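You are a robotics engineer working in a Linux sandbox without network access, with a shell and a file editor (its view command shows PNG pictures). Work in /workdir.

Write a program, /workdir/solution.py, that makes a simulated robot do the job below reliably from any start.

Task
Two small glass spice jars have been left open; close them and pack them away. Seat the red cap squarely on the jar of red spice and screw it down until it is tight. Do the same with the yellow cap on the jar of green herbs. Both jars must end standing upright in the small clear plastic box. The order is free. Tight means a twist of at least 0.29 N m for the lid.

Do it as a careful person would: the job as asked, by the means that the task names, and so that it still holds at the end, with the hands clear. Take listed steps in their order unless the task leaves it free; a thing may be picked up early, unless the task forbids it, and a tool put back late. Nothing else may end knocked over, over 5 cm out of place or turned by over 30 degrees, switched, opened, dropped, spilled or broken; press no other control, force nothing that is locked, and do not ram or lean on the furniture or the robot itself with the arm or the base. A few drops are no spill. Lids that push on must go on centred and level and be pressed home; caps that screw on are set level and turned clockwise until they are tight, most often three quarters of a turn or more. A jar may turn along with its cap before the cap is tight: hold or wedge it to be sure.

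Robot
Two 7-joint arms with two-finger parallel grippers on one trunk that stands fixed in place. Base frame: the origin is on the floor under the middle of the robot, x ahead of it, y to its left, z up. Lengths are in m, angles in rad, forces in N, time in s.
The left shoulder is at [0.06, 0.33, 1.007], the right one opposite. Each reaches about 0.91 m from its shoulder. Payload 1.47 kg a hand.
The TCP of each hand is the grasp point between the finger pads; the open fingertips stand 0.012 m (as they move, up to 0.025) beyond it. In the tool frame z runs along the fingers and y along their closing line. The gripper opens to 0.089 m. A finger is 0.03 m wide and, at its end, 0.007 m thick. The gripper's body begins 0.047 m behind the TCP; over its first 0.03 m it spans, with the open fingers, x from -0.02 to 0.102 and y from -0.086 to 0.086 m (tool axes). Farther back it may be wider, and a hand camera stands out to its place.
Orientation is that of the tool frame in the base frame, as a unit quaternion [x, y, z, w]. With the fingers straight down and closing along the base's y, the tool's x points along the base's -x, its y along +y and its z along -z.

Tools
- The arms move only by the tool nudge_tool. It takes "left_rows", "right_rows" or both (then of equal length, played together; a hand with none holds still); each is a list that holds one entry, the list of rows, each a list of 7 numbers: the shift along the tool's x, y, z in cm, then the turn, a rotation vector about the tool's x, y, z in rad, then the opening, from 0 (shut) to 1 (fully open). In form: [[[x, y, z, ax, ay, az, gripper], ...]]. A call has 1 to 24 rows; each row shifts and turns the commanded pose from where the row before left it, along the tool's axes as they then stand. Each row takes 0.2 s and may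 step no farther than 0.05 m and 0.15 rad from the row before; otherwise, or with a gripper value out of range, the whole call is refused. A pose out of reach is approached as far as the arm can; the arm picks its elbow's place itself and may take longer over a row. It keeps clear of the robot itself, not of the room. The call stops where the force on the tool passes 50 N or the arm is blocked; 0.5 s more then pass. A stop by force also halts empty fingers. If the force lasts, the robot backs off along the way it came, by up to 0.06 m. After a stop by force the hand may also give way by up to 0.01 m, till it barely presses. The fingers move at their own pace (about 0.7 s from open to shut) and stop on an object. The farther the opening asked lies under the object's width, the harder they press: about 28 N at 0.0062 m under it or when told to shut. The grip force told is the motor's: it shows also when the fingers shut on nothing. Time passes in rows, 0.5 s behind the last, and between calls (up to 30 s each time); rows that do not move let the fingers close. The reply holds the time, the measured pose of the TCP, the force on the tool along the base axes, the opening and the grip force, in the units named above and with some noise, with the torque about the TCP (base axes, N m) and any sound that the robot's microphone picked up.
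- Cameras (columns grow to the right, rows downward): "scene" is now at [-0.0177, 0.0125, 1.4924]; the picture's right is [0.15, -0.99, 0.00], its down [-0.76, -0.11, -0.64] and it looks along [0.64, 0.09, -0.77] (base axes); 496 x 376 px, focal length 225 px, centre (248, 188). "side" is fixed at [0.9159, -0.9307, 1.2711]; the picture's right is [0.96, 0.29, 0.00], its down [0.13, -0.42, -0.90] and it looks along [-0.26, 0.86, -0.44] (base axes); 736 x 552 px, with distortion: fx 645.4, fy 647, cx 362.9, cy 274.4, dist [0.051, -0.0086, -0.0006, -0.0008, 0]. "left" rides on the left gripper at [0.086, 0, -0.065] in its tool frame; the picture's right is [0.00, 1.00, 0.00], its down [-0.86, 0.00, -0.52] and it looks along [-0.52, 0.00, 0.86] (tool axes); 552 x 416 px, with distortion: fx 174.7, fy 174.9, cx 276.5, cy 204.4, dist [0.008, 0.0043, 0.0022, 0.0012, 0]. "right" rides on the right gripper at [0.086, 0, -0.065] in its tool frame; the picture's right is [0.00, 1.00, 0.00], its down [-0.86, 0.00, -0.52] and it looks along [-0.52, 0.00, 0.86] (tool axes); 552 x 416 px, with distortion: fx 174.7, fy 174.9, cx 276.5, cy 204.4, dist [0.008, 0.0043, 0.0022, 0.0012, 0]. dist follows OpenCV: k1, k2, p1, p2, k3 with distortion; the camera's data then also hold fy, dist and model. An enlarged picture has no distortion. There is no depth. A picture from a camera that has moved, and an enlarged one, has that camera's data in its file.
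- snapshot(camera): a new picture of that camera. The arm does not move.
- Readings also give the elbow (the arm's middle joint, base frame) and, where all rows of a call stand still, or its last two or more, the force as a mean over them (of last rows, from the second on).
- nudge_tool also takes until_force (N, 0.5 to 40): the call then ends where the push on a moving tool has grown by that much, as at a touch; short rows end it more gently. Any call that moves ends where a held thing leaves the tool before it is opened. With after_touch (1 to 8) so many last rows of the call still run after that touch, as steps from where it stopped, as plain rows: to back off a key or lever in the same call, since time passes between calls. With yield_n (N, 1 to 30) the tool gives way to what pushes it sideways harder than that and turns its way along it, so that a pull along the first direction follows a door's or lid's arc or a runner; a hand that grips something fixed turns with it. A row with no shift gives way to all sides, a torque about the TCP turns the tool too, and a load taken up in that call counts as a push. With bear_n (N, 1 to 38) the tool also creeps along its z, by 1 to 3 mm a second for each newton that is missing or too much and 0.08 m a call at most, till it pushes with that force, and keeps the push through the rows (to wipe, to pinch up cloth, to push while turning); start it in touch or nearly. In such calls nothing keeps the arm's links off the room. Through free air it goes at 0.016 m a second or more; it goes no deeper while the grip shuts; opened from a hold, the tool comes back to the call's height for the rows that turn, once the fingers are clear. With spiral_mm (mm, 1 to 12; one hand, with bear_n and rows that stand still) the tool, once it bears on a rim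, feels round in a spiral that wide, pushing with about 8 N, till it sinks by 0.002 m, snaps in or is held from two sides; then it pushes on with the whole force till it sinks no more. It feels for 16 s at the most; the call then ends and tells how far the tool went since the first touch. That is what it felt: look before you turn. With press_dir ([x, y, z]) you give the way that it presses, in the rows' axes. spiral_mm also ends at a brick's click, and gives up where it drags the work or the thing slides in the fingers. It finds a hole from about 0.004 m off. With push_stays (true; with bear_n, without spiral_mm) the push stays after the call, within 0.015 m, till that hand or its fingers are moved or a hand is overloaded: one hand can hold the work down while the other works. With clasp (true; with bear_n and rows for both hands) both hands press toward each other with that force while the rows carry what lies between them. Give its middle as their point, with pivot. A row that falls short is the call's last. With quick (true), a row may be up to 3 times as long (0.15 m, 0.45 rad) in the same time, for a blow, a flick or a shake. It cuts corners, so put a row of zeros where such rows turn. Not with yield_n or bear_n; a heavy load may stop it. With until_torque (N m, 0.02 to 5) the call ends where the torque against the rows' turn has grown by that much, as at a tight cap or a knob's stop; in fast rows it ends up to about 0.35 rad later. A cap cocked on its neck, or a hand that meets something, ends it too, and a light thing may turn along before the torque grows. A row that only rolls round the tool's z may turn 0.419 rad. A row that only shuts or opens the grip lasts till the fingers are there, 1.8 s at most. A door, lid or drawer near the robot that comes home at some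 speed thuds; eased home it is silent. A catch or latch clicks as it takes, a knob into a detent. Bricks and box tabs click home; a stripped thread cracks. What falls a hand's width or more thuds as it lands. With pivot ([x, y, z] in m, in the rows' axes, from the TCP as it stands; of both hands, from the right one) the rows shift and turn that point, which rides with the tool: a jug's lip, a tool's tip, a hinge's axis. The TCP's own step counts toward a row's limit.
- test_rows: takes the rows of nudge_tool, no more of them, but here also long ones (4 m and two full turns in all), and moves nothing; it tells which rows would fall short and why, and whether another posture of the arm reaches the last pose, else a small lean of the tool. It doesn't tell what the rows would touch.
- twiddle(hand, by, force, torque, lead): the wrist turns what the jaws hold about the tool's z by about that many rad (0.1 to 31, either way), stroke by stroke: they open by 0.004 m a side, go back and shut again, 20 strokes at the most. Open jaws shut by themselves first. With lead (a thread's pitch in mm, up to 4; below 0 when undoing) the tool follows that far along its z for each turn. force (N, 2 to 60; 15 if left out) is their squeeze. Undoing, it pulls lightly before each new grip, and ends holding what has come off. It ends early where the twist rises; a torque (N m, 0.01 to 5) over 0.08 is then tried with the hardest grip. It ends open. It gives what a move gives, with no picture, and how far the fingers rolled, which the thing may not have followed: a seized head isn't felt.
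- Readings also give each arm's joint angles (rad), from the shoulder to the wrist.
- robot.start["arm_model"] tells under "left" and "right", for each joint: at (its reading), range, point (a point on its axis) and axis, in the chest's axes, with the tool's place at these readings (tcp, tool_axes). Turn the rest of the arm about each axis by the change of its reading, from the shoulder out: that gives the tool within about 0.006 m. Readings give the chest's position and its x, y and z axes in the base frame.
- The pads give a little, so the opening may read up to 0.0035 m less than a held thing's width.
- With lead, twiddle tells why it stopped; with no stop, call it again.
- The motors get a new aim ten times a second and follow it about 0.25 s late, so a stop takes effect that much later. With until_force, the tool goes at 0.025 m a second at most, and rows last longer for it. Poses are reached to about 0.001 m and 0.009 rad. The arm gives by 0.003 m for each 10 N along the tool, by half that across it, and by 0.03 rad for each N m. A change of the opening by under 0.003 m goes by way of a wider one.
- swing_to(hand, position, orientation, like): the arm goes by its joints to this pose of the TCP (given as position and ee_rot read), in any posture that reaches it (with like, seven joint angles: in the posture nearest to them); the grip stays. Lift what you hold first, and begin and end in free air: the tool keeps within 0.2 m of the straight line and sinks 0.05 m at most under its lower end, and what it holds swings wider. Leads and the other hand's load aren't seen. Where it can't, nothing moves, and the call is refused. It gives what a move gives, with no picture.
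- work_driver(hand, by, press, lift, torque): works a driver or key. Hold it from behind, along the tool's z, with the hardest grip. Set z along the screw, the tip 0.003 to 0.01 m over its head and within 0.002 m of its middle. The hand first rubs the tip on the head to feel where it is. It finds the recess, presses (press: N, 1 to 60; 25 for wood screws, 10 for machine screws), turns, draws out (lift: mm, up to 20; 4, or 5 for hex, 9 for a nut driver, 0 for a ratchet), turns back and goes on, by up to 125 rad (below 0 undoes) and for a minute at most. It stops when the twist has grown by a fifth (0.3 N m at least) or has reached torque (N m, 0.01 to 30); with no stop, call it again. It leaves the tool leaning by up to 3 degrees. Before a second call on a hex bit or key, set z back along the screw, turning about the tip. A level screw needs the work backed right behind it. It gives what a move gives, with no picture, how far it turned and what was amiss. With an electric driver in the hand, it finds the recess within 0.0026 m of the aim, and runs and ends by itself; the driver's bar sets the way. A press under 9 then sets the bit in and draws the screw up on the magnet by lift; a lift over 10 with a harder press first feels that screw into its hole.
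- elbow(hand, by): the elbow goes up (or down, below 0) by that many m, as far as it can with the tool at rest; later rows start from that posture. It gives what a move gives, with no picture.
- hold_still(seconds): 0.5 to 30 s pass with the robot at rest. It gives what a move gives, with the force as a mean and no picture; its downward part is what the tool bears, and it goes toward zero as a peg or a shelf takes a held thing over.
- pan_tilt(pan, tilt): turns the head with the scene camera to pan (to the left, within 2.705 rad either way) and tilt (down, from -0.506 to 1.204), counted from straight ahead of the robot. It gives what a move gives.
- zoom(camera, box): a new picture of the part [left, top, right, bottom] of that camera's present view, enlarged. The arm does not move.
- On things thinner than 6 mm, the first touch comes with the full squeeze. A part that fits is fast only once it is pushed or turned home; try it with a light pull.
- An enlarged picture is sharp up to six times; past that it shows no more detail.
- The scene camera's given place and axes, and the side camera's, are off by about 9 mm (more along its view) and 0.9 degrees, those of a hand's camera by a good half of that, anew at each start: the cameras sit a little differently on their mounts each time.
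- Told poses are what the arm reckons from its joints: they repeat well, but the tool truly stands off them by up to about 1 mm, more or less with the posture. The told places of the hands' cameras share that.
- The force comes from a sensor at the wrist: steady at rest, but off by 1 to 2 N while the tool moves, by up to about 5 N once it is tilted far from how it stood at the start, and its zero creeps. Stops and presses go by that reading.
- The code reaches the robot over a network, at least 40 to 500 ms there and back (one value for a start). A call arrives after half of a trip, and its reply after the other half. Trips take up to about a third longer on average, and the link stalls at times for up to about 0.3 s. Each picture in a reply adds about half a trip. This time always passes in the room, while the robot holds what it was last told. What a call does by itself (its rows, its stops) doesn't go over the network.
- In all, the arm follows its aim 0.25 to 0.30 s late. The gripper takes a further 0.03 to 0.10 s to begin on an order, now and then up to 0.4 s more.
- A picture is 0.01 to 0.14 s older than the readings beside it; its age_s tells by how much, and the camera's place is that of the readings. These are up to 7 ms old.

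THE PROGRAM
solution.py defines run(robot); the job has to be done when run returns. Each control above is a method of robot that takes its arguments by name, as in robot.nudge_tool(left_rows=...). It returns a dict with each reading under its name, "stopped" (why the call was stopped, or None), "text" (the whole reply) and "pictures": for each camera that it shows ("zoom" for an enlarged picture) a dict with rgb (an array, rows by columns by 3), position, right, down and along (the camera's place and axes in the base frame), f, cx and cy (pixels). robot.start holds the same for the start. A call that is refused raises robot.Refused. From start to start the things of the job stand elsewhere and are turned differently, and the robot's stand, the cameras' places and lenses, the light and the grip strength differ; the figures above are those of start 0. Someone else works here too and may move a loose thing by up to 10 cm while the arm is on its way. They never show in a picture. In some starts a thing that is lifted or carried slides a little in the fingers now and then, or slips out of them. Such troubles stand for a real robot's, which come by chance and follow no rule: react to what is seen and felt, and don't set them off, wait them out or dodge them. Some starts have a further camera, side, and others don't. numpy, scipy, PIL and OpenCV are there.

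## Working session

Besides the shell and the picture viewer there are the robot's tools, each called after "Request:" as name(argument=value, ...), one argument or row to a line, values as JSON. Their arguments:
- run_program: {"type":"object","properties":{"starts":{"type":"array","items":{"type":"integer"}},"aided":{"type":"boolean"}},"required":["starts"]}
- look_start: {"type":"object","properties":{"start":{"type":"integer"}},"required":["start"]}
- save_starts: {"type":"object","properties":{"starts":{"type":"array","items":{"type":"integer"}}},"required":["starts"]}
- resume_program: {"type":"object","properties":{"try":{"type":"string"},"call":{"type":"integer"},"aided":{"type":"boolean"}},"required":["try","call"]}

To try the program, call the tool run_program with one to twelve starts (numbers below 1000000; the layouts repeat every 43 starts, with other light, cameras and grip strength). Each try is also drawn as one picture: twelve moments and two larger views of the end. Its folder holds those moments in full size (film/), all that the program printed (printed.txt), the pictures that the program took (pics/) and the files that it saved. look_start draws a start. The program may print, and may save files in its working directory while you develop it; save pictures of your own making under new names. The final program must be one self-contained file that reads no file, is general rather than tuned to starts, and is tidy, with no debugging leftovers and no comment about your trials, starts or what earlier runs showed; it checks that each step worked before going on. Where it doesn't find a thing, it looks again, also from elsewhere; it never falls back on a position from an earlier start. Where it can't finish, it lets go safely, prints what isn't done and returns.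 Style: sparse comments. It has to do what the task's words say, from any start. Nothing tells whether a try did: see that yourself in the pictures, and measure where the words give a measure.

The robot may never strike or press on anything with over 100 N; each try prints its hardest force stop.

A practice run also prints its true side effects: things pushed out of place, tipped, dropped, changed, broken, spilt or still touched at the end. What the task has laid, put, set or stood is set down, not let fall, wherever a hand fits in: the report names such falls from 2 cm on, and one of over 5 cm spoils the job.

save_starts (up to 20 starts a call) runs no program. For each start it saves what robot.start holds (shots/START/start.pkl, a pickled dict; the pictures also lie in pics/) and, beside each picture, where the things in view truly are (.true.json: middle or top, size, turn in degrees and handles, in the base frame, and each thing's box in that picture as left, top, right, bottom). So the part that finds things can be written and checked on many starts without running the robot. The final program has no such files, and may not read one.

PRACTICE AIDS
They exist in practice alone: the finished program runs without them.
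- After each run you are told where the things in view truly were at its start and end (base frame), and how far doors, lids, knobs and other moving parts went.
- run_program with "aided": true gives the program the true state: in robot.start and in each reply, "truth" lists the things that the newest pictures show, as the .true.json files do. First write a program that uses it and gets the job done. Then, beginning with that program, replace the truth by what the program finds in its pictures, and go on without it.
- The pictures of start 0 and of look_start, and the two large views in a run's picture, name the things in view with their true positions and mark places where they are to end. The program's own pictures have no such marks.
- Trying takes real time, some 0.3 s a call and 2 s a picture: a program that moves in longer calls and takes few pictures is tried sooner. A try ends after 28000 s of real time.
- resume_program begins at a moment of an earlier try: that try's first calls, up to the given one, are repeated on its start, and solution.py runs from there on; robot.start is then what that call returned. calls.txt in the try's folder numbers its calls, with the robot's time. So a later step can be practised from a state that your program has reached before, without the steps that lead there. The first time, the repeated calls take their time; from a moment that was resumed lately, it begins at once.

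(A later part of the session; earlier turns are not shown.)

```bash
cd /workdir && cat src/f_job.py
```

```text
HOLD = 0.175, 0.0474, 0.009
CAP_GRIP, HOVER, SEATED, STROKE = 0.0265, 0.139, 0.088, 0.6
TIGHT, ENOUGH, LEAST_TURN = 0.38, 0.33, 3.5
WIDE, LOOSE = 0.066, 0.053
SKIM, LOW, OVER_RIM = 0.016, 0.03, BOX_H + 0.025
HALF_STEPS = np.arange(24) * np.pi / 12


def way_in(p, R):
    """Three poses that lead to this one."""
    level = np.hypot(*R[:2, 2])
    steps = (0.08 + 0.02 * level, 0.07 + 0.04 * level), (0.055, 0.01 * level), (0, 0)
    return [(p - back * R[:, 2] + up * UP, R) for back, up in steps]


def gripping(foot, axes, pitch, height, depth):
    """The way in, from behind the thing's x axis, to a grip on it."""
    R = axes @ facing(0, pitch)
    return way_in(foot + height * axes[:, 2] - depth * R[:, 2], R)


def over(place, height, azimuth):
    return place + height * UP, facing(azimuth, DOWN)


def apart_on_table(places, place):
    return np.linalg.norm((places - place)[..., :2], axis=-1)


def best_of(places, likings, count):
    return [(places[i], likings[i]) for i in np.argsort(-likings)[:count]]


class Hands:
    """Takes things, carries them and sets them down."""

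    def __init__(self, arms, scout):
        self.arms, self.scout, self.planner = arms, scout, scout.planner

    room = property(lambda self: self.scout.room)

    def take(self, arm, thing, plans, opening):
        """Go in along a plan's first three poses, looking on the way, and grip."""
        p0, R0 = thing.p, thing.R

        def adapted(p, R):
            return thing.p + thing.R @ R0.T @ (p - p0), thing.R @ R0.T @ R

        self.scout.focus = thing.p
        arm.grip(opening)
        plan = self.planner.travel(arm, plans)
        for pose in plan.poses[1:3]:
            self.scout.check([self.scout.view(arm)], thing, p0)
            arm.move(*adapted(*pose), step=0.012, until_force=8)
        arm.shut_on(thing)
        thing.p = thing.p - arm.R[:, 1] * ((thing.middle - arm.p) @ arm.R[:, 1])
        return plan

    def lift(self, arm, thing, height):
        arm.load, thing.p = Load(thing, arm.here, (thing.p, thing.R)), None
        arm.load.trail, arm.load.width = [arm.here], arm.width
        self.carry(arm, [(arm.p + height * UP, arm.R)])

    def carry(self, arm, poses):
        """The trail leads back to the last place where the load was just over the table."""
        for p, R in poses:
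            try:
                arm.move(p, R, step=0.015)
            finally:
                self.scout.focus = np.append(arm.p[:2], self.room.level)
            if not arm.holds():
                raise Failed(f"the {arm.load.thing.name} slipped out of the {arm.side} hand")
            low = arm.load.bottom(p, R) < self.room.level + LOW
            arm.load.trail = arm.load.trail * int(not low) + [(p, R)]

    def feel_slide(self, arm):
        """The load has slid in the fingers if the grip has narrowed, or if it touches early when dipped to the table."""
        gap = arm.load.bottom(*arm.here) - self.room.level
        if arm.width < arm.load.width - 0.002 or (gap < LOW and arm.lower(gap - 0.006)):
            raise Failed(f"the {arm.load.thing.name} has slid in the {arm.side} hand")

    def set_down(self, arm, floor):
        """Lower the load until it rests, at about that height, and let go of it."""
        def gap():
            return arm.load.bottom(*arm.here) - floor

        thing = arm.load.thing
        touched = gap() > 0.02 and arm.towards(arm.p - (gap() - 0.015) * UP, step=0.004, until_force=4)
        if not (touched or arm.lower(gap() + 0.012)) or not arm.holds() or gap() > 0.025:
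            raise Failed(f"the {thing.name} did not come to rest where it should")
        arm.load = None
        self.withdraw(arm)

    def withdraw(self, arm):
        if arm.holds():
            arm.grip(arm.width + 0.011)
        for pose in way_in(*arm.here)[1::-1]:
            arm.move(*pose, step=0.012)

    def let_go(self, arm):
        """Take any load back the way it came, set it down, and get the hand clear of the table."""
        if arm.load:
            while arm.load.trail and arm.holds():
                p, R = arm.load.trail.pop()
                if arm.towards(p, R, step=0.012, until_force=3 if p[2] < arm.p[2] - 0.005 else None):
                    break
            else:
                if arm.holds():
                    arm.lower(0.15)
            arm.load, self.scout.focus = None, np.append(arm.p[:2], self.room.level)
        if arm.holds() or arm.p[2] < self.room.level + 0.14:
            try:
                self.withdraw(arm)
            except Failed:
                arm.towards(arm.p + 0.1 * UP, step=0.01, until_force=10)

    def routes(self, load, start, goal, clear):
        """Ways for the load from one pose to another: low at first, then up to the clear height, over and down."""
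        away = (start[0] - goal[0]) * [1, 1, 0]
        far = np.linalg.norm(away)
        vias = [goal[0] + min(near, 0.8 * far) * heading(bearing(away) + swerve)
                for near, swerve in ((0.11, 0), (0.15, 0), (0.2, 0), (0.12, 0.7), (0.12, -0.7), (0.22, 0.7), (0.22, -0.7))]
        for via in [via for via in vias if self.room.inland(via)] + [goal[0] + away]:
            for low in (SKIM, 0.045, OVER_RIM, CLOSED_H + 0.025):
                high = max(low, clear)
                feet = [(start[0] + low * UP, start[1])]
                feet += [(place, goal[1]) for place in (via + low * UP, via + high * UP, goal[0] + high * UP)]
                first, second = apart_on_table(start[0], via), apart_on_table(goal[0], via)
                liking = -(2 + 6 * first) * low - 6 * second * high - 0.3 * (first + second - far)
                yield [load.tool(*foot) for foot in feet], liking

    def openings(self, thing):
        """How wide to reach for it, and how wide to plan with: round a jar lying in the box, the fingers may brush the walls."""
        if not thing.lying:
            return WIDE, WIDE
        narrow = 2 * thing.radius + 0.01
        return narrow, 0.02 if self.room.floor(thing, thing.middle[None])[0] > self.room.level else narrow

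    def goals(self, arm, thing, targets, lay):
        """Poses at the targets, with likings. What lies is easiest to stand up with its top towards the arm."""
        goals = []
        for place, liking in targets:
            yaws = np.linspace(-1.6, 1.6, 13) if lay else HALF_STEPS
            rests = thing.poses(lattice([0], [0], yaws + lay * bearing(arm.shoulder - place), [lay * np.pi / 2]), 0)
            goals += [((place + foot, axes @ turn(roll * UP)), liking - 0.25 * lay * abs(yaw))
                      for yaw, foot, axes in zip(yaws, *rests) for roll in {0, lay * np.pi}]
        goals, likings = zip(*goals)
        return goals, np.array(likings) - max(likings)

    def ways(self, arm, thing, grip, goals, likings, clear):
        """Plans for this arm and grip, with the thing's pose at the end of each."""
        width, narrow = self.openings(thing)[1], 2 * thing.radius + 0.01
        wide, rising, loose = ((hand_balls(w), (thing,)) for w in (width, min(width, narrow), narrow))
        ends = by_path(self.planner.plans(arm, [gripping(*goal, *grip) for goal in goals], [loose] * 3, likings))[:6]
        if not ends:
            return []
        starts = [(thing.p, thing.R @ turn(roll * UP)) for roll in HALF_STEPS]
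        paths, likes, endings = [], [], []
        for first, *_ in by_path(self.planner.plans(arm, [gripping(*start, *grip) for start in starts], [wide] * 3))[:8]:
            load = Load(thing, first.poses[2], starts[first.index])
            laden = np.vstack([hand_balls(2 * thing.radius), load.balls()]), (thing,)
            askew = abs(first.poses[2][1][2, 1])
            for last, *_ in ends:
                spin = np.linalg.norm(turn_of(first.poses[2][1].T @ last.poses[2][1]))
                for route, liking in self.routes(load, starts[first.index], goals[last.index], clear):
                    paths.append(first.poses + route + last.poses[::-1])
                    likes.append(liking + likings[last.index] - 0.06 * spin - 0.5 * askew)
                    endings.append(last.index)
        if not paths:
            return []
        plans = self.planner.plans(arm, paths, [wide] * 3 + [rising] + [laden] * 3 + [loose] * 3, likes)
        for plan in plans:
            plan.goal, plan.merit = goals[endings[plan.index]], min(plan.ease, 0.6) + likes[plan.index]
        return plans

    def transfer_plans(self, thing, targets, clear, lay):
        """An arm, and its ways to move a thing to one of the targets, which are places with likings."""
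        options = []
        for rank, grip in enumerate(thing.grips(lay) if targets else []):
            for arm in self.arms:
                plans = self.ways(arm, thing, grip, *self.goals(arm, thing, targets, lay), clear)
                options += [(plans[0].merit - 0.01 * rank, arm, plans)] if plans else []
            if options and max(options, key=first_of)[0] > 0.33 - 0.03 * rank:
                break
        if not options:
            raise Blocked(f"there is no way to move the {thing.name}")
        return max(options, key=first_of)[1:]

    def transfer(self, thing, targets, into=None, lay=False):
        """Stand a thing at one of the targets, on the table or in the box, or lay it there."""
        thing.moves += 1
        arm, plans = self.transfer_plans(thing, targets, OVER_RIM if into else SKIM, lay)
        plan = self.take(arm, thing, plans, self.openings(thing)[0])
        (foot, axes), seen = plan.goal, into and into.p
        self.lift(arm, thing, plan.poses[3][0][2] - plan.poses[2][0][2])
        self.carry(arm, plan.poses[4:5])
        for pose in plan.poses[5:7]:
            if into:
                self.feel_slide(arm)
            self.carry(arm, [pose])
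            if into:
                self.scout.check([self.scout.view(arm)], into, seen)
        if into and np.linalg.norm(into.p - seen) > 0.005:
            foot = foot + into.p - seen
        held = arm.load.pose(*arm.here)
        self.carry(arm, [arm.load.tool([*foot[:2], held[0][2]], held[1])])
        self.set_down(arm, self.room.floor(thing, foot[None])[0])
        thing.p, thing.R = foot, turn(bearing(axes[:, 2]) * UP) @ turn([0, np.arccos(np.clip(axes[2, 2], -1, 1)), 0])
        self.scout.check([self.scout.view(arm)], thing, foot)
        self.room.update()


class Capping:
    """One hand holds a jar on the table from the side, the other sets the cap on and screws it down."""

    def __init__(self, hands):
        self.hands, self.scout, self.planner = hands, hands.scout, hands.planner

    room = property(lambda self: self.scout.room)

    def plans(self, capper, jar, place, azimuth, fetch, other=None):
        """Ways to work over the jar at that place, if need be after fetching the cap."""
        cap = jar.cap
        work = [over(place, HOVER, azimuth)] + [over(place, SEATED + CAP_GRIP, azimuth + a) for a in (0, -STROKE, STROKE, 0)]
        work.append(over(place, 0.19, azimuth))
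        loose = [(hand_balls(LOOSE), (jar, cap))] * 6
        if not fetch:
            return self.planner.plans(capper, [work[-1:] + work], loose[:1] + loose, other=other)
        paths, liking = [], []
        for pick, side, height in lattice(COMPASS, [0, -0.8, 0.8, -1.6, 1.6], [CAP_GRIP + SKIM, HOVER, 0.19]):
            beside = place + 0.09 * heading(azimuth + side)
            if not self.room.inland(beside):
                beside = cap.p
            paths.append(way_in(*over(cap.p, CAP_GRIP, pick)) + [
                over(cap.p, height, pick), over(beside, height, azimuth), over(beside, max(height, HOVER), azimuth), *work])
            liking.append(-2 * height - 0.03 * abs(wrap(pick - azimuth)) - np.linalg.norm(beside - cap.p))
        wide, shut = (hand_balls(WIDE), (cap,)), (hand_balls(2 * CAP_R), (cap,))
        load = Load(cap, over(cap.p, CAP_GRIP, 0), (cap.p, cap.R))
        laden = np.vstack([shut[0], load.balls()]), (cap,)
        return self.planner.plans(capper, paths, [wide] * 3 + [shut, laden, laden] + loose, liking, other)

    def holds(self, jar, targets, fetch):
        """Ways to hold the jar at one of the targets so that the other hand can cap it: ease, holder, plans, place."""
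        hands, options = [(hand_balls(OPEN), (jar,) if fetch else (jar, jar.cap))] * 3, []
        for holder in self.hands.arms:
            capper = holder.other
            if fetch and apart_on_table(jar.cap.p, capper.shoulder) > 0.72:
                continue
            choices = [(place, azimuth, liking - ramp(apart_on_table(place, capper.shoulder), 0.665, 0.72))
                       for place, liking in targets if apart_on_table(place, capper.shoulder) < 0.72
                       for azimuth in bearing(place - holder.shoulder) + np.linspace(-2, 2, 21)]
            paths = [gripping(place, turn(azimuth * UP), *HOLD) for place, azimuth, _ in choices]
            for plans in by_path(self.planner.plans(holder, paths, hands, [choice[2] for choice in choices]))[:4]:
                place, azimuth, liking = choices[plans[0].index]
                holding = holder.shape(plans[0].postures[2], hand_balls(2 * JAR_R))
                cappings = self.plans(capper, jar, place, azimuth, fetch, holding)
                if cappings:
                    ease = min(plans[0].ease, cappings[0].ease, 0.6)
                    options.append((ease + 0.5 * liking, ease, holder, plans, place))
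                    if ease == 0.6:
                        break
        return [option[1:] for option in sorted(options, key=first_of, reverse=True)]

    def stations(self, jar):
        """Roomy places for the jar, with likings."""
        places, room = self.room.free_places(jar)
        shift = apart_on_table(places, jar.p)
        likings = 0.4 * ramp(room, 0.04, 0.11) - 2 * shift
        return best_of(places[shift > 0.025], likings[shift > 0.025], 120)

    def cap_places(self, jar, holder, plan):
        """Places from which the cap is easy to fetch while the jar is held so."""
        places, room = self.room.free_places(jar.cap)
        centres, radii = holder.shape(plan.postures[2], hand_balls(OPEN))
        gap = (apart_on_table(places[:, None], centres) - radii).min(1)
        likings = (ramp(gap, 0.02, 0.12) + 0.4 * ramp(room, 0.04, 0.1) - apart_on_table(places, jar.cap.p)
                   - 2 * apart_on_table(places, jar.p) - 2 * ramp(apart_on_table(places, holder.other.shoulder), 0.65, 0.72))
        return best_of(places, likings, 6)

    def next_step(self, jars):
        """The jar to go on with, and the step: to cap it, or first to move its cap or itself to where there is room."""
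        def cap_it(jar):
            for ease, holder, plans, _ in self.holds(jar, [(jar.p, 0)], not jar.capped)[:1]:
                yield ease, lambda: self.close(jar, holder, plans)

        def move_cap(jar):
            for ease, holder, plans, _ in [] if jar.capped else self.holds(jar, [(jar.p, 0)], False)[:1]:
                merit = ease - 0.17 * (1 + jar.cap.moves)
                yield merit, lambda: self.hands.transfer(jar.cap, self.cap_places(jar, holder, plans[0]))

        def move_jar(jar):
            for ease, _, _, place in self.holds(jar, self.stations(jar), False)[:1]:
                yield ease - 0.22 * (1 + jar.moves), lambda: self.hands.transfer(jar, [(place, 0)])

        options = []
        for way, enough in ((cap_it, 0.43), (move_cap, 0.38), (move_jar, 0.38)):
            for jar in jars:
                options += [(merit - 0.1 * jar.setbacks, merit, jar, step) for merit, step in way(jar)]
                if options and max(options, key=first_of)[0] > enough - 1e-6:
                    return max(options, key=first_of)[2:]
        if not options:
            raise Blocked("there is no room to cap a jar")
        return max(options, key=first_of)[2:]

    def close(self, jar, holder, plans):
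        capper, hands = holder.other, self.hands
        hands.take(holder, jar, plans, OPEN)
        azimuth = bearing(holder.R[:, 2])
        mouth = jar.mouth(self.scout.close_up(holder))
        jar.p = mouth - JAR_H * UP
        plans = self.plans(capper, jar, jar.p, azimuth, not jar.capped)
        if jar.capped:
            capper.grip(LOOSE)
            self.planner.travel(capper, plans)
            capper.move(*over(jar.p, SEATED + CAP_GRIP, azimuth), step=0.01, until_force=8)
        else:
            plan = hands.take(capper, jar.cap, plans, WIDE)
            hands.lift(capper, jar.cap, plan.poses[3][0][2] - plan.poses[2][0][2])
            hands.carry(capper, plan.poses[4:7])
            self.seat(capper, jar, mouth)
        self.screw(capper, jar, azimuth)
        capper.grip(WIDE)
        capper.move(*over(jar.p, 0.19, azimuth))
        self.scout.park(capper)
        hands.withdraw(holder)

    def seat(self, capper, jar, mouth):
        """Line the cap up with the jar's mouth in the holder's view, and feel it on."""
        load = capper.load

        def sunk():
            return mouth[2] - load.pose(*capper.here)[0][2]

        for shift, width in ((0, 5), (0.004, 5), (-0.004, 5), (0, 8)):
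            load.refit(capper, [self.scout.close_up(arm) for arm in self.hands.arms])
            aim = mouth + shift * capper.R[:, 0] + 0.005 * UP
            capper.move(*load.tool(aim, load.pose(*capper.here)[1]), step=0.005, until_force=5)
            if not capper.lower(0.026, 2.5):
                raise Failed(f"the {jar.cap.name} did not meet the jar")
            if sunk() < 0.007:
                capper.follow([capper.here] * 2, bear_n=6, spiral_mm=width)
            if not capper.holds():
                raise Failed(f"the {jar.cap.name} slipped out of the {capper.side} hand")
            if sunk() > 0.007:
                foot = capper.p + capper.R @ (load.p * [1, 0, 1])
                jar.p, jar.turned, capper.load = np.append(foot[:2], jar.p[2]), 0.0, None
                return jar.wear_cap(True)
            capper.move(capper.p + (sunk() + 0.01) * UP)
        raise Failed(f"the {jar.cap.name} does not go on")

    def wind(self, arm, axis, angle, **options):
        """Turn the hand clockwise about the vertical through the axis."""
        p, R = arm.here
        n = int(abs(angle) / 0.1) + 1
        spins = [turn(-angle * k / n * UP) for k in range(1, n + 1)]
        return arm.follow([(axis + spin @ (p - axis), spin @ R) for spin in spins], **options)

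    def regrip(self, capper, jar, azimuth):
        """Take the cap anew, which lets a loose one settle level; gives the torque that the empty hand reads."""
        capper.grip(LOOSE)
        capper.move(*over(jar.p, SEATED + CAP_GRIP, azimuth))
        rest = capper.twist()
        capper.shut_on(jar.cap)
        return rest

    def screw(self, capper, jar, azimuth):
        def left_to_turn():
            return wrap(bearing(capper.R[:, 0]) - azimuth) + STROKE

        for _ in range(10):
            rest = self.regrip(capper, jar, azimuth + STROKE)
            before = left_to_turn()
            self.wind(capper, jar.p, before, bear_n=5, until_torque=0.12)
            twist, firm = capper.twist() - rest, 0
            while twist < TIGHT and firm < 6 and left_to_turn() > 0.02:
                self.wind(capper, jar.p, np.clip(0.5 * (TIGHT - twist), 0.025, min(0.1, left_to_turn())))
                twist = capper.twist() - rest
                firm += twist > ENOUGH
            jar.turned += before - left_to_turn()
            if twist >= TIGHT or firm > 2:
                jar.tight = jar.turned > LEAST_TURN
                if jar.tight:
                    print(f"The {jar.cap.name} is tight at {twist:.2f} N m.")
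                    return
                self.unscrew(capper, jar, azimuth)
        raise Failed(f"the {jar.cap.name} does not get tight")

    def unscrew(self, capper, jar, azimuth):
        """A cap that binds too early sits cocked: turn it all the way back."""
        while jar.turned > -0.3:
            self.regrip(capper, jar, azimuth - STROKE)
            self.wind(capper, jar.p, -2 * STROKE)
            jar.turned -= 2 * STROKE
        jar.turned = 0.0


class Job:
    def __init__(self, robot):
        link = Link(robot)
        self.arms = left, right = Arm(link, "left"), Arm(link, "right")
        left.other, right.other = right, left
        self.jars, self.box = [Jar("spice", Cap("red")), Jar("herbs", Cap("yellow"))], Box()
        self.scout = Scout(link, self.arms, [self.box, *(jar.cap for jar in self.jars), *self.jars])
        self.hands = Hands(self.arms, self.scout)
        self.capping = Capping(self.hands)

    room = property(lambda self: self.scout.room)

    def packed(self, jar):
        return jar.p is not None and self.box.p is not None and jar.upright and self.box.covers(jar.p, -0.015)

    def done(self, jar):
        return jar.tight and jar.stowed and self.packed(jar)

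    def needs(self, jar):
        return [self.box, jar] + [jar.cap] * (not jar.capped)

    def park(self):
        for arm in sorted(self.arms, key=lambda arm: -arm.p[2]):
            self.scout.park(arm)

    def slots(self, jar):
        """Free places in the box, with likings: the far end is best filled first."""
        box = self.box
        along = box.R[:, 0] * np.sign(box.R[:, 0] @ (box.p - self.scout.nearest(box.p).shoulder))
        taken = [(other.p - box.p) @ along for other in self.jars if other is not jar and self.packed(other)]
        offsets = [(0.036, 0.0), (0.027, -0.05), (0.018, -0.15), (0.011, -0.3)] + [(-0.036, -0.5)] * (jar.setbacks > 2)
        if taken:
            offsets = [(o, 6 * abs(o - taken[0])) for o in (-0.039, -0.035, -0.027, -0.018, 0.018, 0.027, 0.035, 0.039)
                       if abs(o - taken[0]) > (0.047 if abs(o) < 0.039 else 0.044)]
            offsets = [(o, liking - 0.08 * (abs(o) > 0.036)) for o, liking in offsets]
        return [(box.p + o * along + BOX_BASE * UP, liking) for o, liking in offsets]

    def set_aside(self, thing, towards, lay=False):
        """Move the thing to a roomy place of the table."""
        places, room = self.room.free_places(thing)
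        likings = 0.6 * ramp(room, 0.04, 0.11) - 2 * apart_on_table(places, towards)
        likings -= thing.upright * (apart_on_table(places, thing.p) < 0.07)
        self.hands.transfer(thing, best_of(places, likings, 40)[::4], lay=lay)

    def stand_up(self, thing):
        """What the hand cannot turn upright at once, it first lays on its side nearer by."""
        try:
            self.set_aside(thing, thing.middle)
        except Blocked:
            shoulder = self.scout.nearest(thing.middle).shoulder
            self.set_aside(thing, shoulder + 0.4 * heading(bearing(thing.middle - shoulder)), True)
        else:
            self.scout.seek([])

    def pack(self, jar):
        box = self.box
        self.scout.check(self.scout.look_at(self.scout.nearest(box.p), box.p, 0, 1.1, 0.3), box, box.p)
        self.room.update()
        self.park()
        try:
            self.hands.transfer(jar, self.slots(jar), box)
            jar.stowed = True
        except Blocked:
            jar.setbacks += 1
            self.set_aside(jar, (jar.p + box.p) / 2)

    def next_step(self, jars):
        ready = [jar for jar in jars if not self.missing([jar])]
        if not ready:
            raise Blocked(f"the {self.missing(jars)[0].name} is nowhere to be seen")
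        for jar in ready:
            for thing in self.needs(jar):
                if not thing.upright:
                    return jar, lambda: self.stand_up(thing)
        for jar in ready:
            if jar.tight:
                return jar, lambda: self.pack(jar)
        return self.capping.next_step(ready)

    def review(self):
        """Look from two sides whether the packed jars still stand in the box."""
        box, arm = self.box, self.scout.nearest(self.box.p)
        views = self.scout.look_at(arm, box.p, 0.5, 1.1, 0.3) + self.scout.look_at(arm, box.p, -0.5, 1.1, 0.3)
        for thing in [box] + [jar for jar in self.jars if self.packed(jar)]:
            self.scout.check(views, thing, thing.p)

    def free_hands(self):
        for arm in sorted(self.arms, key=lambda arm: -arm.p[2]):
            self.hands.let_go(arm)
        self.park()

    def missing(self, jars):
        return [thing for jar in jars for thing in self.needs(jar) if thing.p is None]

    def advance(self):
        """Do the next step; tell whether there was one left."""
        self.park()
        jars = [jar for jar in self.jars if not self.done(jar) and jar.setbacks < 9]
        if not jars:
            if any(self.packed(jar) for jar in self.jars):
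                self.review()
            return False
        jar = jars[0]
        try:
            jar, step = self.next_step(jars)
            step()
        except Failed as why:
            jar.setbacks += 2 if isinstance(why, Blocked) else 1
            raise
        return True

    def work(self):
        self.scout.survey()
        troubles, unsure = 0, bool(self.missing(self.jars))
        for _ in range(60):
            try:
                if unsure:
                    self.free_hands()
                    self.scout.seek(self.missing(self.jars))
                    unsure = False
                if not self.advance():
                    return
            except Failed as why:
                troubles, unsure = troubles + 1, True
                if troubles > 14:
                    raise
                print(f"Looking again: {why}.")

    def report(self):
        for jar in self.jars:
            if not jar.tight:
                print(f"Not done: the {jar.cap.name} is not tight on the {jar.name}.")
            if not self.packed(jar):
                print(f"Not done: the {jar.name} does not stand in the box.")


def run(robot):
    job = Job(robot)
    for stage in (job.work, job.free_hands):
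        try:
            stage()
        except Exception as why:
            print(f"Stopping: {why}.")
    job.report()
```

Request:
run_program(
  starts=[141,142,143,144,145,147,148,174],
)

```text
start 141: the program ran to its end; ended at 587 s after 243 calls; force stops 0; side effects: none; picture: runs/031_start141/film.png
truly, at the start (base frame, m): paprika jar middle [0.486, 0.025, 0.81], turned -20.0 degrees; oregano jar middle [0.368, 0.147, 0.81], turned 5.0 degrees; food box top [0.824, -0.131, 0.764], turned 139.0 degrees; lid middle [0.431, 0.191, 0.769], turned -45.0 degrees
truly, at the end (base frame, m): paprika jar middle [0.838, -0.145, 0.814], turned -18.0 degrees; oregano jar middle [0.791, -0.105, 0.814], turned -39.0 degrees; food box top [0.824, -0.131, 0.764], turned 139.0 degrees; serving plate middle [0.619, 0.442, 0.772], turned -45.0 degrees
truly, parts that move: less heat key slides from 0 (shut) to 2 (open) mm: -0 at the start, -0 to -0 on the way, -0 at the end; left table drawer slides from 0 (shut) to 320 (open) mm: 0 at the start, 0 to 0 on the way, 0 at the end; dial turns from 0 (shut) to 355 (open) degrees: 0 at the start, 0 to 0 on the way, 0 at the end; more heat key slides from 0 (shut) to 2 (open) mm: -0 at the start, -0 to -0 on the way, -0 at the end; hob power key slides from 0 (shut) to 2 (open) mm: -0 at the start, -0 to -0 on the way, -0 at the end
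The red cap is tight at 0.38 N m.
The yellow cap is tight at 0.39 N m.

start 142: the program ran to its end; ended at 570 s after 242 calls; force stops 0; side effects: none; picture: runs/031_start142/film.png
truly, at the start (base frame, m): paprika jar middle [0.629, 0.045, 0.81], turned -104.0 degrees; oregano jar middle [0.38, 0.072, 0.81], turned -127.0 degrees; food box top [0.709, -0.2, 0.764], turned 18.0 degrees; lid middle [0.396, 0.156, 0.769], turned -45.0 degrees; lid middle [0.608, -0.071, 0.769], turned -45.0 degrees; serving plate middle [0.583, 0.407, 0.772], turned -45.0 degrees; left table drawer middle [0.6, 0.105, 0.661], slid to 0.0 (shut 0.0, open 0.32); glass pan lid middle [0.803, 0.18, 0.796], turned -15.0 degrees
truly, at the end (base frame, m): paprika jar middle [0.735, -0.192, 0.814], turned -105.0 degrees; oregano jar middle [0.671, -0.212, 0.814], turned -129.0 degrees; food box top [0.709, -0.2, 0.764], turned 17.0 degrees; serving plate middle [0.583, 0.407, 0.772], turned -45.0 degrees
truly, parts that move: left table drawer slides from 0 (shut) to 320 (open) mm: 0 at the start, 0 to 0 on the way, 0 at the end; less heat key slides from 0 (shut) to 2 (open) mm: -0 at the start, -0 to -0 on the way, -0 at the end; more heat key slides from 0 (shut) to 2 (open) mm: -0 at the start, -0 to -0 on the way, -0 at the end; dial turns from 0 (shut) to 355 (open) degrees: 0 at the start, 0 to 0 on the way, 0 at the end; hob power key slides from 0 (shut) to 2 (open) mm: -0 at the start, -0 to -0 on the way, -0 at the end
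The red cap is tight at 0.39 N m.
The yellow cap is tight at 0.38 N m.

start 143: the program ran to its end; ended at 494 s after 246 calls; force stops 0; side effects: none; picture: runs/031_start143/film.png
truly, at the start (base frame, m): paprika jar middle [0.52, -0.079, 0.81], turned 30.0 degrees; oregano jar middle [0.556, 0.061, 0.81], turned -52.0 degrees; food box top [0.762, -0.234, 0.764], turned -166.0 degrees; lid middle [0.396, 0.156, 0.769], turned -45.0 degrees; lid middle [0.608, -0.07, 0.769], turned -45.0 degrees; serving plate middle [0.583, 0.407, 0.772], turned -45.0 degrees; food box middle [0.762, -0.234, 0.79], turned -166.0 degrees; left table drawer middle [0.6, 0.106, 0.661], slid to 0.0 (shut 0.0, open 0.32)
truly, at the end (base frame, m): paprika jar middle [0.785, -0.225, 0.814], turned 19.0 degrees; oregano jar middle [0.72, -0.245, 0.814], turned -37.0 degrees; food box top [0.762, -0.234, 0.764], turned -166.0 degrees; serving plate middle [0.583, 0.407, 0.772], turned -45.0 degrees
truly, parts that move: left table drawer slides from 0 (shut) to 320 (open) mm: 0 at the start, 0 to 0 on the way, 0 at the end; less heat key slides from 0 (shut) to 2 (open) mm: -0 at the start, -0 to -0 on the way, -0 at the end; more heat key slides from 0 (shut) to 2 (open) mm: -0 at the start, -0 to -0 on the way, -0 at the end; dial turns from 0 (shut) to 355 (open) degrees: 0 at the start, 0 to 0 on the way, 0 at the end; hob power key slides from 0 (shut) to 2 (open) mm: -0 at the start, -0 to -0 on the way, -0 at the end
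The red cap is tight at 0.39 N m.
The yellow cap is tight at 0.39 N m.

start 144: the program ran to its end; ended at 547 s after 266 calls; force stops 0; side effects: none; picture: runs/031_start144/film.png
truly, at the start (base frame, m): paprika jar middle [0.72, -0.083, 0.81], turned 57.0 degrees; oregano jar middle [0.523, -0.005, 0.81], turned -169.0 degrees; food box top [0.883, -0.296, 0.764], turned -11.0 degrees; lid middle [0.467, 0.085, 0.769], turned -45.0 degrees
truly, at the end (base frame, m): paprika jar middle [0.844, -0.289, 0.814], turned 58.0 degrees; oregano jar middle [0.912, -0.299, 0.814], turned -168.0 degrees
truly, parts that move: left table drawer slides from 0 (shut) to 320 (open) mm: 0 at the start, 0 to 0 on the way, 0 at the end; less heat key slides from 0 (shut) to 2 (open) mm: -0 at the start, -0 to -0 on the way, -0 at the end; dial turns from 0 (shut) to 355 (open) degrees: 0 at the start, 0 to 0 on the way, 0 at the end; more heat key slides from 0 (shut) to 2 (open) mm: -0 at the start, -0 to -0 on the way, -0 at the end; hob power key slides from 0 (shut) to 2 (open) mm: -0 at the start, -0 to -0 on the way, -0 at the end
The yellow cap is tight at 0.39 N m.
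The red cap is tight at 0.38 N m.

start 145: the program ran to its end; ended at 534 s after 236 calls; force stops 0; side effects: none; picture: runs/031_start145/film.png
truly, at the start (base frame, m): paprika jar middle [0.558, 0.035, 0.81], turned -110.0 degrees; oregano jar middle [0.388, 0.171, 0.81], turned -47.0 degrees; food box top [0.808, -0.329, 0.764], turned 55.0 degrees; lid middle [0.608, -0.141, 0.769], turned -45.0 degrees; lid middle [0.396, 0.085, 0.769], turned -45.0 degrees; serving plate middle [0.583, 0.336, 0.772], turned -45.0 degrees; left table drawer middle [0.6, 0.035, 0.661], slid to 0.0 (shut 0.0, open 0.32)
truly, at the end (base frame, m): paprika jar middle [0.817, -0.314, 0.814], turned -126.0 degrees; oregano jar middle [0.784, -0.364, 0.814], turned -47.0 degrees; food box top [0.808, -0.329, 0.764], turned 55.0 degrees; serving plate middle [0.583, 0.336, 0.772], turned -45.0 degrees
truly, parts that move: left table drawer slides from 0 (shut) to 320 (open) mm: 0 at the start, 0 to 0 on the way, 0 at the end; less heat key slides from 0 (shut) to 2 (open) mm: -0 at the start, -0 to -0 on the way, -0 at the end; more heat key slides from 0 (shut) to 2 (open) mm: -0 at the start, -0 to -0 on the way, -0 at the end; dial turns from 0 (shut) to 355 (open) degrees: 0 at the start, 0 to 0 on the way, 0 at the end; hob power key slides from 0 (shut) to 2 (open) mm: -0 at the start, -0 to -0 on the way, -0 at the end
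The red cap is tight at 0.38 N m.
The yellow cap is tight at 0.38 N m.

start 147: the program ran to its end; ended at 474 s after 241 calls; force stops 0; side effects: none; picture: runs/031_start147/film.png
truly, at the start (base frame, m): paprika jar middle [0.386, -0.37, 0.81], turned 119.0 degrees; oregano jar middle [0.267, -0.26, 0.81], turned -103.0 degrees; food box top [0.377, -0.753, 0.764], turned -139.0 degrees; lid middle [0.33, -0.48, 0.769], turned -90.0 degrees; lid middle [0.34, -0.17, 0.769], turned -90.0 degrees; glass pan lid middle [0.645, -0.44, 0.796], turned -60.0 degrees; serving plate middle [0.65, -0.125, 0.772], turned -90.0 degrees; left table drawer middle [0.449, -0.35, 0.661], slid to 0.0 (shut 0.0, open 0.32); food box middle [0.377, -0.753, 0.79], turned -139.0 degrees
truly, at the end (base frame, m): paprika jar middle [0.35, -0.775, 0.814], turned 120.0 degrees; oregano jar middle [0.405, -0.725, 0.814], turned -101.0 degrees; food box top [0.377, -0.753, 0.764], turned -139.0 degrees; lid middle [0.405, -0.725, 0.859], turned 26.0 degrees; lid middle [0.35, -0.775, 0.859], turned 56.0 degrees; glass pan lid middle [0.645, -0.44, 0.796], turned -60.0 degrees
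truly, parts that move: left table drawer slides from 0 (shut) to 320 (open) mm: 0 at the start, 0 to 0 on the way, 0 at the end; less heat key slides from 0 (shut) to 2 (open) mm: -0 at the start, -0 to -0 on the way, -0 at the end; more heat key slides from 0 (shut) to 2 (open) mm: -0 at the start, -0 to -0 on the way, -0 at the end; hob power key slides from 0 (shut) to 2 (open) mm: -0 at the start, -0 to -0 on the way, -0 at the end; dial turns from 0 (shut) to 355 (open) degrees: 0 at the start, 0 to 0 on the way, 0 at the end
The red cap is tight at 0.39 N m.
The yellow cap is tight at 0.38 N m.

start 148: the program ran to its end; ended at 539 s after 251 calls; force stops 0; side effects: none; picture: runs/031_start148/film.png
truly, at the start (base frame, m): paprika jar middle [0.65, 0.029, 0.81], turned -133.0 degrees; oregano jar middle [0.461, 0.036, 0.81], turned -44.0 degrees; food box top [0.79, -0.269, 0.764], turned -148.0 degrees; lid middle [0.431, 0.12, 0.769], turned -45.0 degrees; serving plate middle [0.619, 0.371, 0.772], turned -45.0 degrees; lid middle [0.644, -0.106, 0.769], turned -45.0 degrees; left table drawer middle [0.636, 0.07, 0.661], slid to 0.0 (shut 0.0, open 0.32); glass pan lid middle [0.838, 0.145, 0.796], turned -15.0 degrees
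truly, at the end (base frame, m): paprika jar middle [0.802, -0.26, 0.814], turned -163.0 degrees; oregano jar middle [0.757, -0.291, 0.814], turned -45.0 degrees; food box top [0.79, -0.269, 0.764], turned -148.0 degrees; serving plate middle [0.619, 0.371, 0.772], turned -45.0 degrees
truly, parts that move: left table drawer slides from 0 (shut) to 320 (open) mm: 0 at the start, 0 to 0 on the way, 0 at the end; less heat key slides from 0 (shut) to 2 (open) mm: -0 at the start, -0 to -0 on the way, -0 at the end; dial turns from 0 (shut) to 355 (open) degrees: 0 at the start, 0 to 0 on the way, 0 at the end; more heat key slides from 0 (shut) to 2 (open) mm: -0 at the start, -0 to -0 on the way, -0 at the end; hob power key slides from 0 (shut) to 2 (open) mm: -0 at the start, -0 to -0 on the way, -0 at the end
The red cap is tight at 0.36 N m.
The yellow cap is tight at 0.41 N m.

start 174: the program ran to its end; ended at 611 s after 272 calls; force stops 0; side effects: none; picture: runs/031_start174/film.png
truly, at the start (base frame, m): paprika jar middle [0.311, -0.319, 0.81], turned 26.0 degrees; oregano jar middle [0.433, -0.281, 0.81], turned 4.0 degrees; food box top [0.443, -0.816, 0.764], turned 96.0 degrees; lid middle [0.38, -0.48, 0.769], turned -90.0 degrees; lid middle [0.39, -0.17, 0.769], turned -90.0 degrees; serving plate middle [0.7, -0.125, 0.772], turned -90.0 degrees; glass pan lid middle [0.695, -0.44, 0.796], turned -60.0 degrees; less heat key middle [0.615, -0.75, 0.822], slid to -0.0 (shut 0.0, open 0.002); left table drawer middle [0.499, -0.35, 0.661], slid to 0.0 (shut 0.0, open 0.32); food box middle [0.443, -0.816, 0.79], turned 96.0 degrees
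truly, at the end (base frame, m): paprika jar middle [0.446, -0.853, 0.814], turned 11.0 degrees; oregano jar middle [0.439, -0.782, 0.814], turned 2.0 degrees; food box top [0.443, -0.816, 0.764], turned 96.0 degrees; lid middle [0.439, -0.782, 0.859], turned -46.0 degrees
truly, parts that move: less heat key slides from 0 (shut) to 2 (open) mm: -0 at the start, -0 to -0 on the way, -0 at the end; left table drawer slides from 0 (shut) to 320 (open) mm: 0 at the start, 0 to 0 on the way, 0 at the end; more heat key slides from 0 (shut) to 2 (open) mm: -0 at the start, -0 to -0 on the way, -0 at the end; hob power key slides from 0 (shut) to 2 (open) mm: -0 at the start, -0 to -0 on the way, -0 at the end; dial turns from 0 (shut) to 355 (open) degrees: 0 at the start, 0 to 0 on the way, 0 at the end
The red cap is tight at 0.38 N m.
Looking again: the yellow cap slipped out of the left hand.
The yellow cap is tight at 0.39 N m.
```

```bash
cd /workdir && cp solution.py final_c_run031.py && cat endv.py && python3 endv.py 031 && ls runs/031_start141 && cat runs/031_start174/printed.txt
```

```text
"""endv.py BATCH : the last two hand pictures of each run, cropped about the middle"""
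import sys, glob, os, json, cv2, numpy as np
ims=[]
for d in sorted(glob.glob(f'runs/{sys.argv[1]}_start*')):
    fs=sorted(f for f in glob.glob(d+'/pics/*.png') if f.endswith(('left.png','right.png')))[-2:]
    for f in fs:
        im=cv2.imread(f); c=im[75:195,276-64:276+64]
        c=cv2.resize(c,(320,300),interpolation=cv2.INTER_CUBIC)
        cv2.putText(c,d.split('start')[1],(3,16),0,0.55,(0,255,0),2); ims.append(c)
while len(ims)%4: ims.append(np.zeros_like(ims[0]))
cv2.imwrite('v/a.png',np.vstack([np.hstack(ims[i:i+4]) for i in range(0,len(ims),4)]))
calls.txt
film
film.png
pics
printed.txt
solution.py
The red cap is tight at 0.38 N m.
Looking again: the yellow cap slipped out of the left hand.
The yellow cap is tight at 0.39 N m.
```

View /workdir/v/a.png

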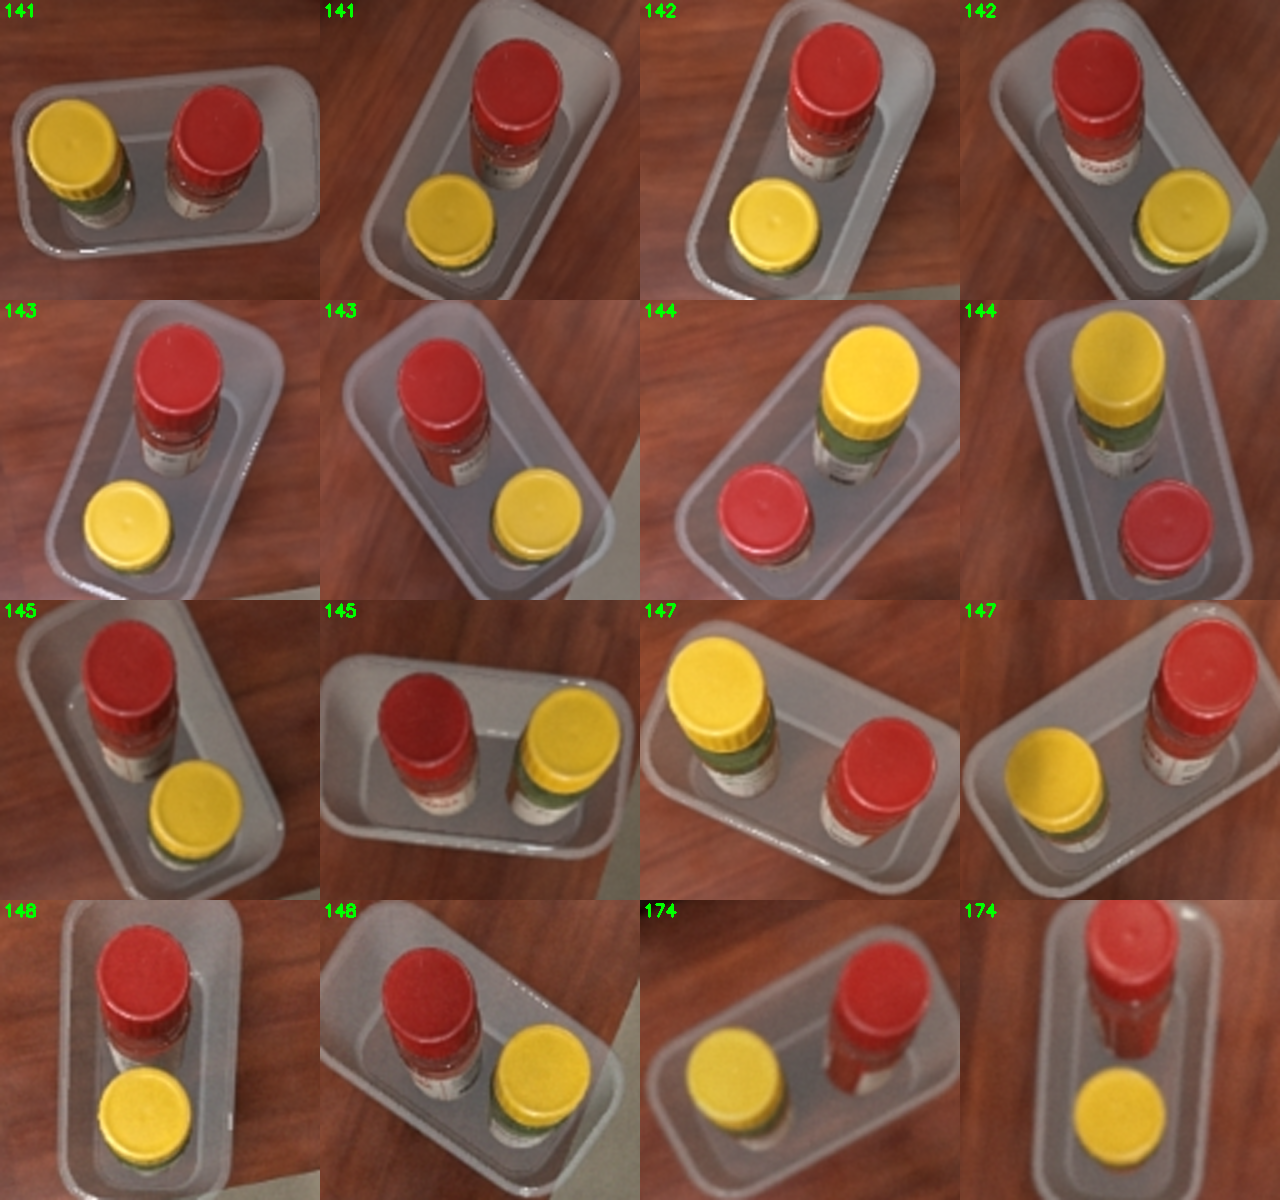

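```bash
cd /workdir && cat src/b_arm.py && cat src/x_base.py
```

```text
class Failed(Exception):
    """A step did not work out."""


class Blocked(Failed):
    """There is no way to do a step; nothing was moved."""


class Link:
    """Calls the robot and keeps its newest readings."""

    def __init__(self, robot):
        self.robot, self.last = robot, dict(robot.start)

    def call(self, name, **arguments):
        try:
            reply = getattr(self.robot, name)(**arguments)
        except self.robot.Refused as why:
            raise Failed(f"{name} was refused: {why}")
        self.last.update(reply)
        return reply


class Load:
    """A thing in a hand, with its pose in the tool frame."""

    def __init__(self, thing, tool, pose):
        (p, R), (q, Q) = tool, pose
        self.thing, self.p, self.R = thing, (q - p) @ R, R.T @ Q
        self.trail, self.width = [], 0.0

    def pose(self, p, R):
        return p + R @ self.p, R @ self.R

    def tool(self, foot, axes):
        """The tool's pose that brings the thing to this one."""
        R = axes @ self.R.T
        return foot - R @ self.p, R

    def refit(self, arm, views):
        """Follow the thing if it has slid in the fingers."""
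        p, R = arm.here

        def poses(X):
            return p + X @ R.T, np.tile(R @ self.R, (len(X), 1, 1))

        x = settle(self.thing.parts, views, poses, self.p, [0.008, 0.003, 0.008], glare=0.7)
        if likeness(self.thing.parts, views, *poses(x[None])) < 0.6 * self.thing.least:
            raise Failed(f"the {self.thing.name} does not sit in the {arm.side} hand as it was taken")
        self.p = np.where(np.abs(x - self.p) > [0.004, 0, 0.002], x, self.p)

    def bottom(self, p, R):
        balls = self.balls()
        return (p[2] + balls[:, :3] @ R[2] - balls[:, 3]).min()

    def balls(self):
        balls = self.thing.balls()
        return np.column_stack([balls[:, :3] @ self.R.T + self.p, balls[:, 3]])


class Arm(Chain):
    def __init__(self, link, side):
        super().__init__(link.robot.start, side)
        self.link, self.side = link, side
        self.opening = self.width
        self.mount, self.cast = np.zeros(6), None
        self.load = self.other = None

    def reading(self, name):
        return np.array(self.link.last[f"{self.side}_{name}"], float)

    p = property(lambda self: self.reading("position"))
    R = property(lambda self: Rotation.from_quat(self.reading("ee_rot")).as_matrix())
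    q = property(lambda self: self.reading("joint angles"))
    width = property(lambda self: float(self.reading("gripper_width")))
    here = property(lambda self: (self.p, self.R))

    def hand(self):
        return np.vstack([hand_balls(self.width)] + ([self.load.balls()] if self.load else []))

    def shape(self, q=None, hand=None):
        centres, radii = self.balls(self.q if q is None else q, self.hand() if hand is None else hand)
        return centres[0], radii

    def follow(self, poses, **options):
        """Run one row for each pose; tell why they were stopped, if so."""
        rows = [[*(100 * (q - p) @ R).tolist(), *turn_of(R.T @ Q).tolist(), min(self.opening / OPEN, 1.0)]
                for (p, R), (q, Q) in zip([self.here] + poses, poses)]
        options = {name: value for name, value in options.items() if value is not None}
        size = int(np.ceil(len(rows) / np.ceil(len(rows) / 24)))
        for k in range(0, len(rows), size):
            stopped = self.link.call("nudge_tool", **{f"{self.side}_rows": [rows[k:k + size]]}, **options)["stopped"]
            if stopped:
                return stopped
        return None

    def towards(self, p, R=None, step=0.02, **options):
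        start, axes = self.here
        angle = np.zeros(3) if R is None else turn_of(axes.T @ R)
        n = int(max(np.linalg.norm(p - start) / step, np.linalg.norm(angle) / 0.12)) + 1
        return self.follow([(start + t * (p - start), axes @ turn(t * angle)) for t in np.arange(1, n + 1) / n], **options)

    def move(self, p, R=None, step=0.02, **options):
        for tolerance in (0.003, 0.006):
            stopped = self.towards(p, R, step, **options)
            if stopped:
                break
            if np.linalg.norm(self.p - p) < tolerance:
                return
        raise Failed(f"the {self.side} hand did not get there: {stopped or 'out of reach'}")

    def lower(self, depth, force=3.0):
        """Go down until something is touched; tell whether it was."""
        return bool(self.towards(self.p - depth * UP, step=0.002, until_force=force))

    def grip(self, opening):
        self.opening = opening
        self.follow([self.here])

    def holds(self):
        return self.opening == 0 and self.width > 0.008

    def shut_on(self, thing):
        self.grip(0.0)
        if not 0.034 < self.width < 0.046:
            raise Failed(f"the grip on the {thing.name} reads {self.width:.3f} m")

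    def swing(self, q):
        """Go to the posture by the joints; tell whether the arm got there."""
        p, R = self.pose(q)
        try:
            reply = self.link.call("swing_to", hand=self.side, position=p[0].tolist(),
                                   orientation=Rotation.from_matrix(R[0]).as_quat().tolist(), like=q.tolist())
        except Failed:
            return False
        if reply["stopped"]:
            raise Failed(f"the {self.side} arm was stopped: {reply['stopped']}")
        return np.abs(self.q - q).max() < 0.3

    def twist(self):
        """The clockwise torque that the hand exerts about the vertical, at rest."""
        self.link.call("hold_still", seconds=0.5)
        return self.reading("ft_torque")[2]

import pickle
np.set_printoptions(precision=4,suppress=True,linewidth=200)
class H:
    def __init__(s,robot,side,st):
        s.robot,s.side,s.st=robot,side,st; s.C=Chain(robot.start,side); s.g=1.0
    p=property(lambda s:np.array(s.st['r'][s.side+'_position']))
    R=property(lambda s:Rotation.from_quat(s.st['r'][s.side+'_ee_rot']).as_matrix())
    q=property(lambda s:np.array(s.st['r'][s.side+'_joint angles']))
    w=property(lambda s:s.st['r'][s.side+'_gripper_width'])
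    def show(s,r,tag=''):
        s.st['r']=r; h=s.side
        extra=[l for l in r['text'].split('\n') if not any(l.startswith(k) for k in ('t:','left_','right_','chest','head','truth')) and 'allow a turn' not in l]
        print(tag,h,r['t'],s.p,'F',r[h+'_force'],'T',r[h+'_ft_torque'],'w',s.w,r[h+'_gripper_force'],'q',s.q,r['stopped'],extra)
        return r
    def rows(s,rr,tag='',**k):
        return s.show(s.robot.nudge_tool(**{s.side+'_rows':[[[float(x) for x in r] for r in rr]]},**k),tag)
    def mk(s,p1,R1=None,step=0.04):
        p0,R0=s.p,s.R; R1=R0 if R1 is None else R1
        rv=turn_of(R0.T@R1)
        n=max(1,int(np.ceil(max(np.linalg.norm(p1-p0)/step,np.linalg.norm(rv)/0.14))))
        return [[*(100*(R0@turn(rv*k/n)).T@(p1-p0)/n),*(rv/n),s.g] for k in range(n)]
    def move(s,p1,R1=None,step=0.04,tag='',**k):
        pred=s.q
        p0,R0=s.p,s.R;R2=R0 if R1 is None else R1
        for t in np.linspace(0,1,20)[1:]: pred,_=s.C.solve(pred,p0+t*(p1-p0),R0@turn(t*turn_of(R0.T@R2)))
        r=s.rows(s.mk(p1,R1,step),tag,**k); print('    pred err',s.q-pred[0],'pos',(s.p-p1)*1000); return r
    def grip(s,w):
        s.g=w/OPEN; return s.rows([[0,0,0,0,0,0,s.g]],'grip')
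    def swing(s,p,R,like):
        return s.show(s.robot.swing_to(hand=s.side,position=[float(x) for x in p],orientation=[float(x) for x in Rotation.from_matrix(R).as_quat()],like=[float(x) for x in like]),'swing')
def tr(r,name,near=None):
    c=[t for t in r['truth'] if t['name'].startswith(name) and 'centre' in t]
    if near is not None: c.sort(key=lambda t:np.linalg.norm(np.array(t['centre'][:2])-near[:2]))
    return c[0]
def side(robot,p,size=0.1):
    c=robot.start['pictures']['side']; d=p-c['position']; z=d@c['along']
    u,w=c['cx']+c['f']*(d@c['right'])/z, c['cy']+c['f']*(d@c['down'])/z; k=c['f']*size/z
    return robot.zoom(camera='side',box=[max(0,int(u-k*1.33)),max(0,int(w-k)),min(736,int(u+k*1.33)),min(552,int(w+k))])
```

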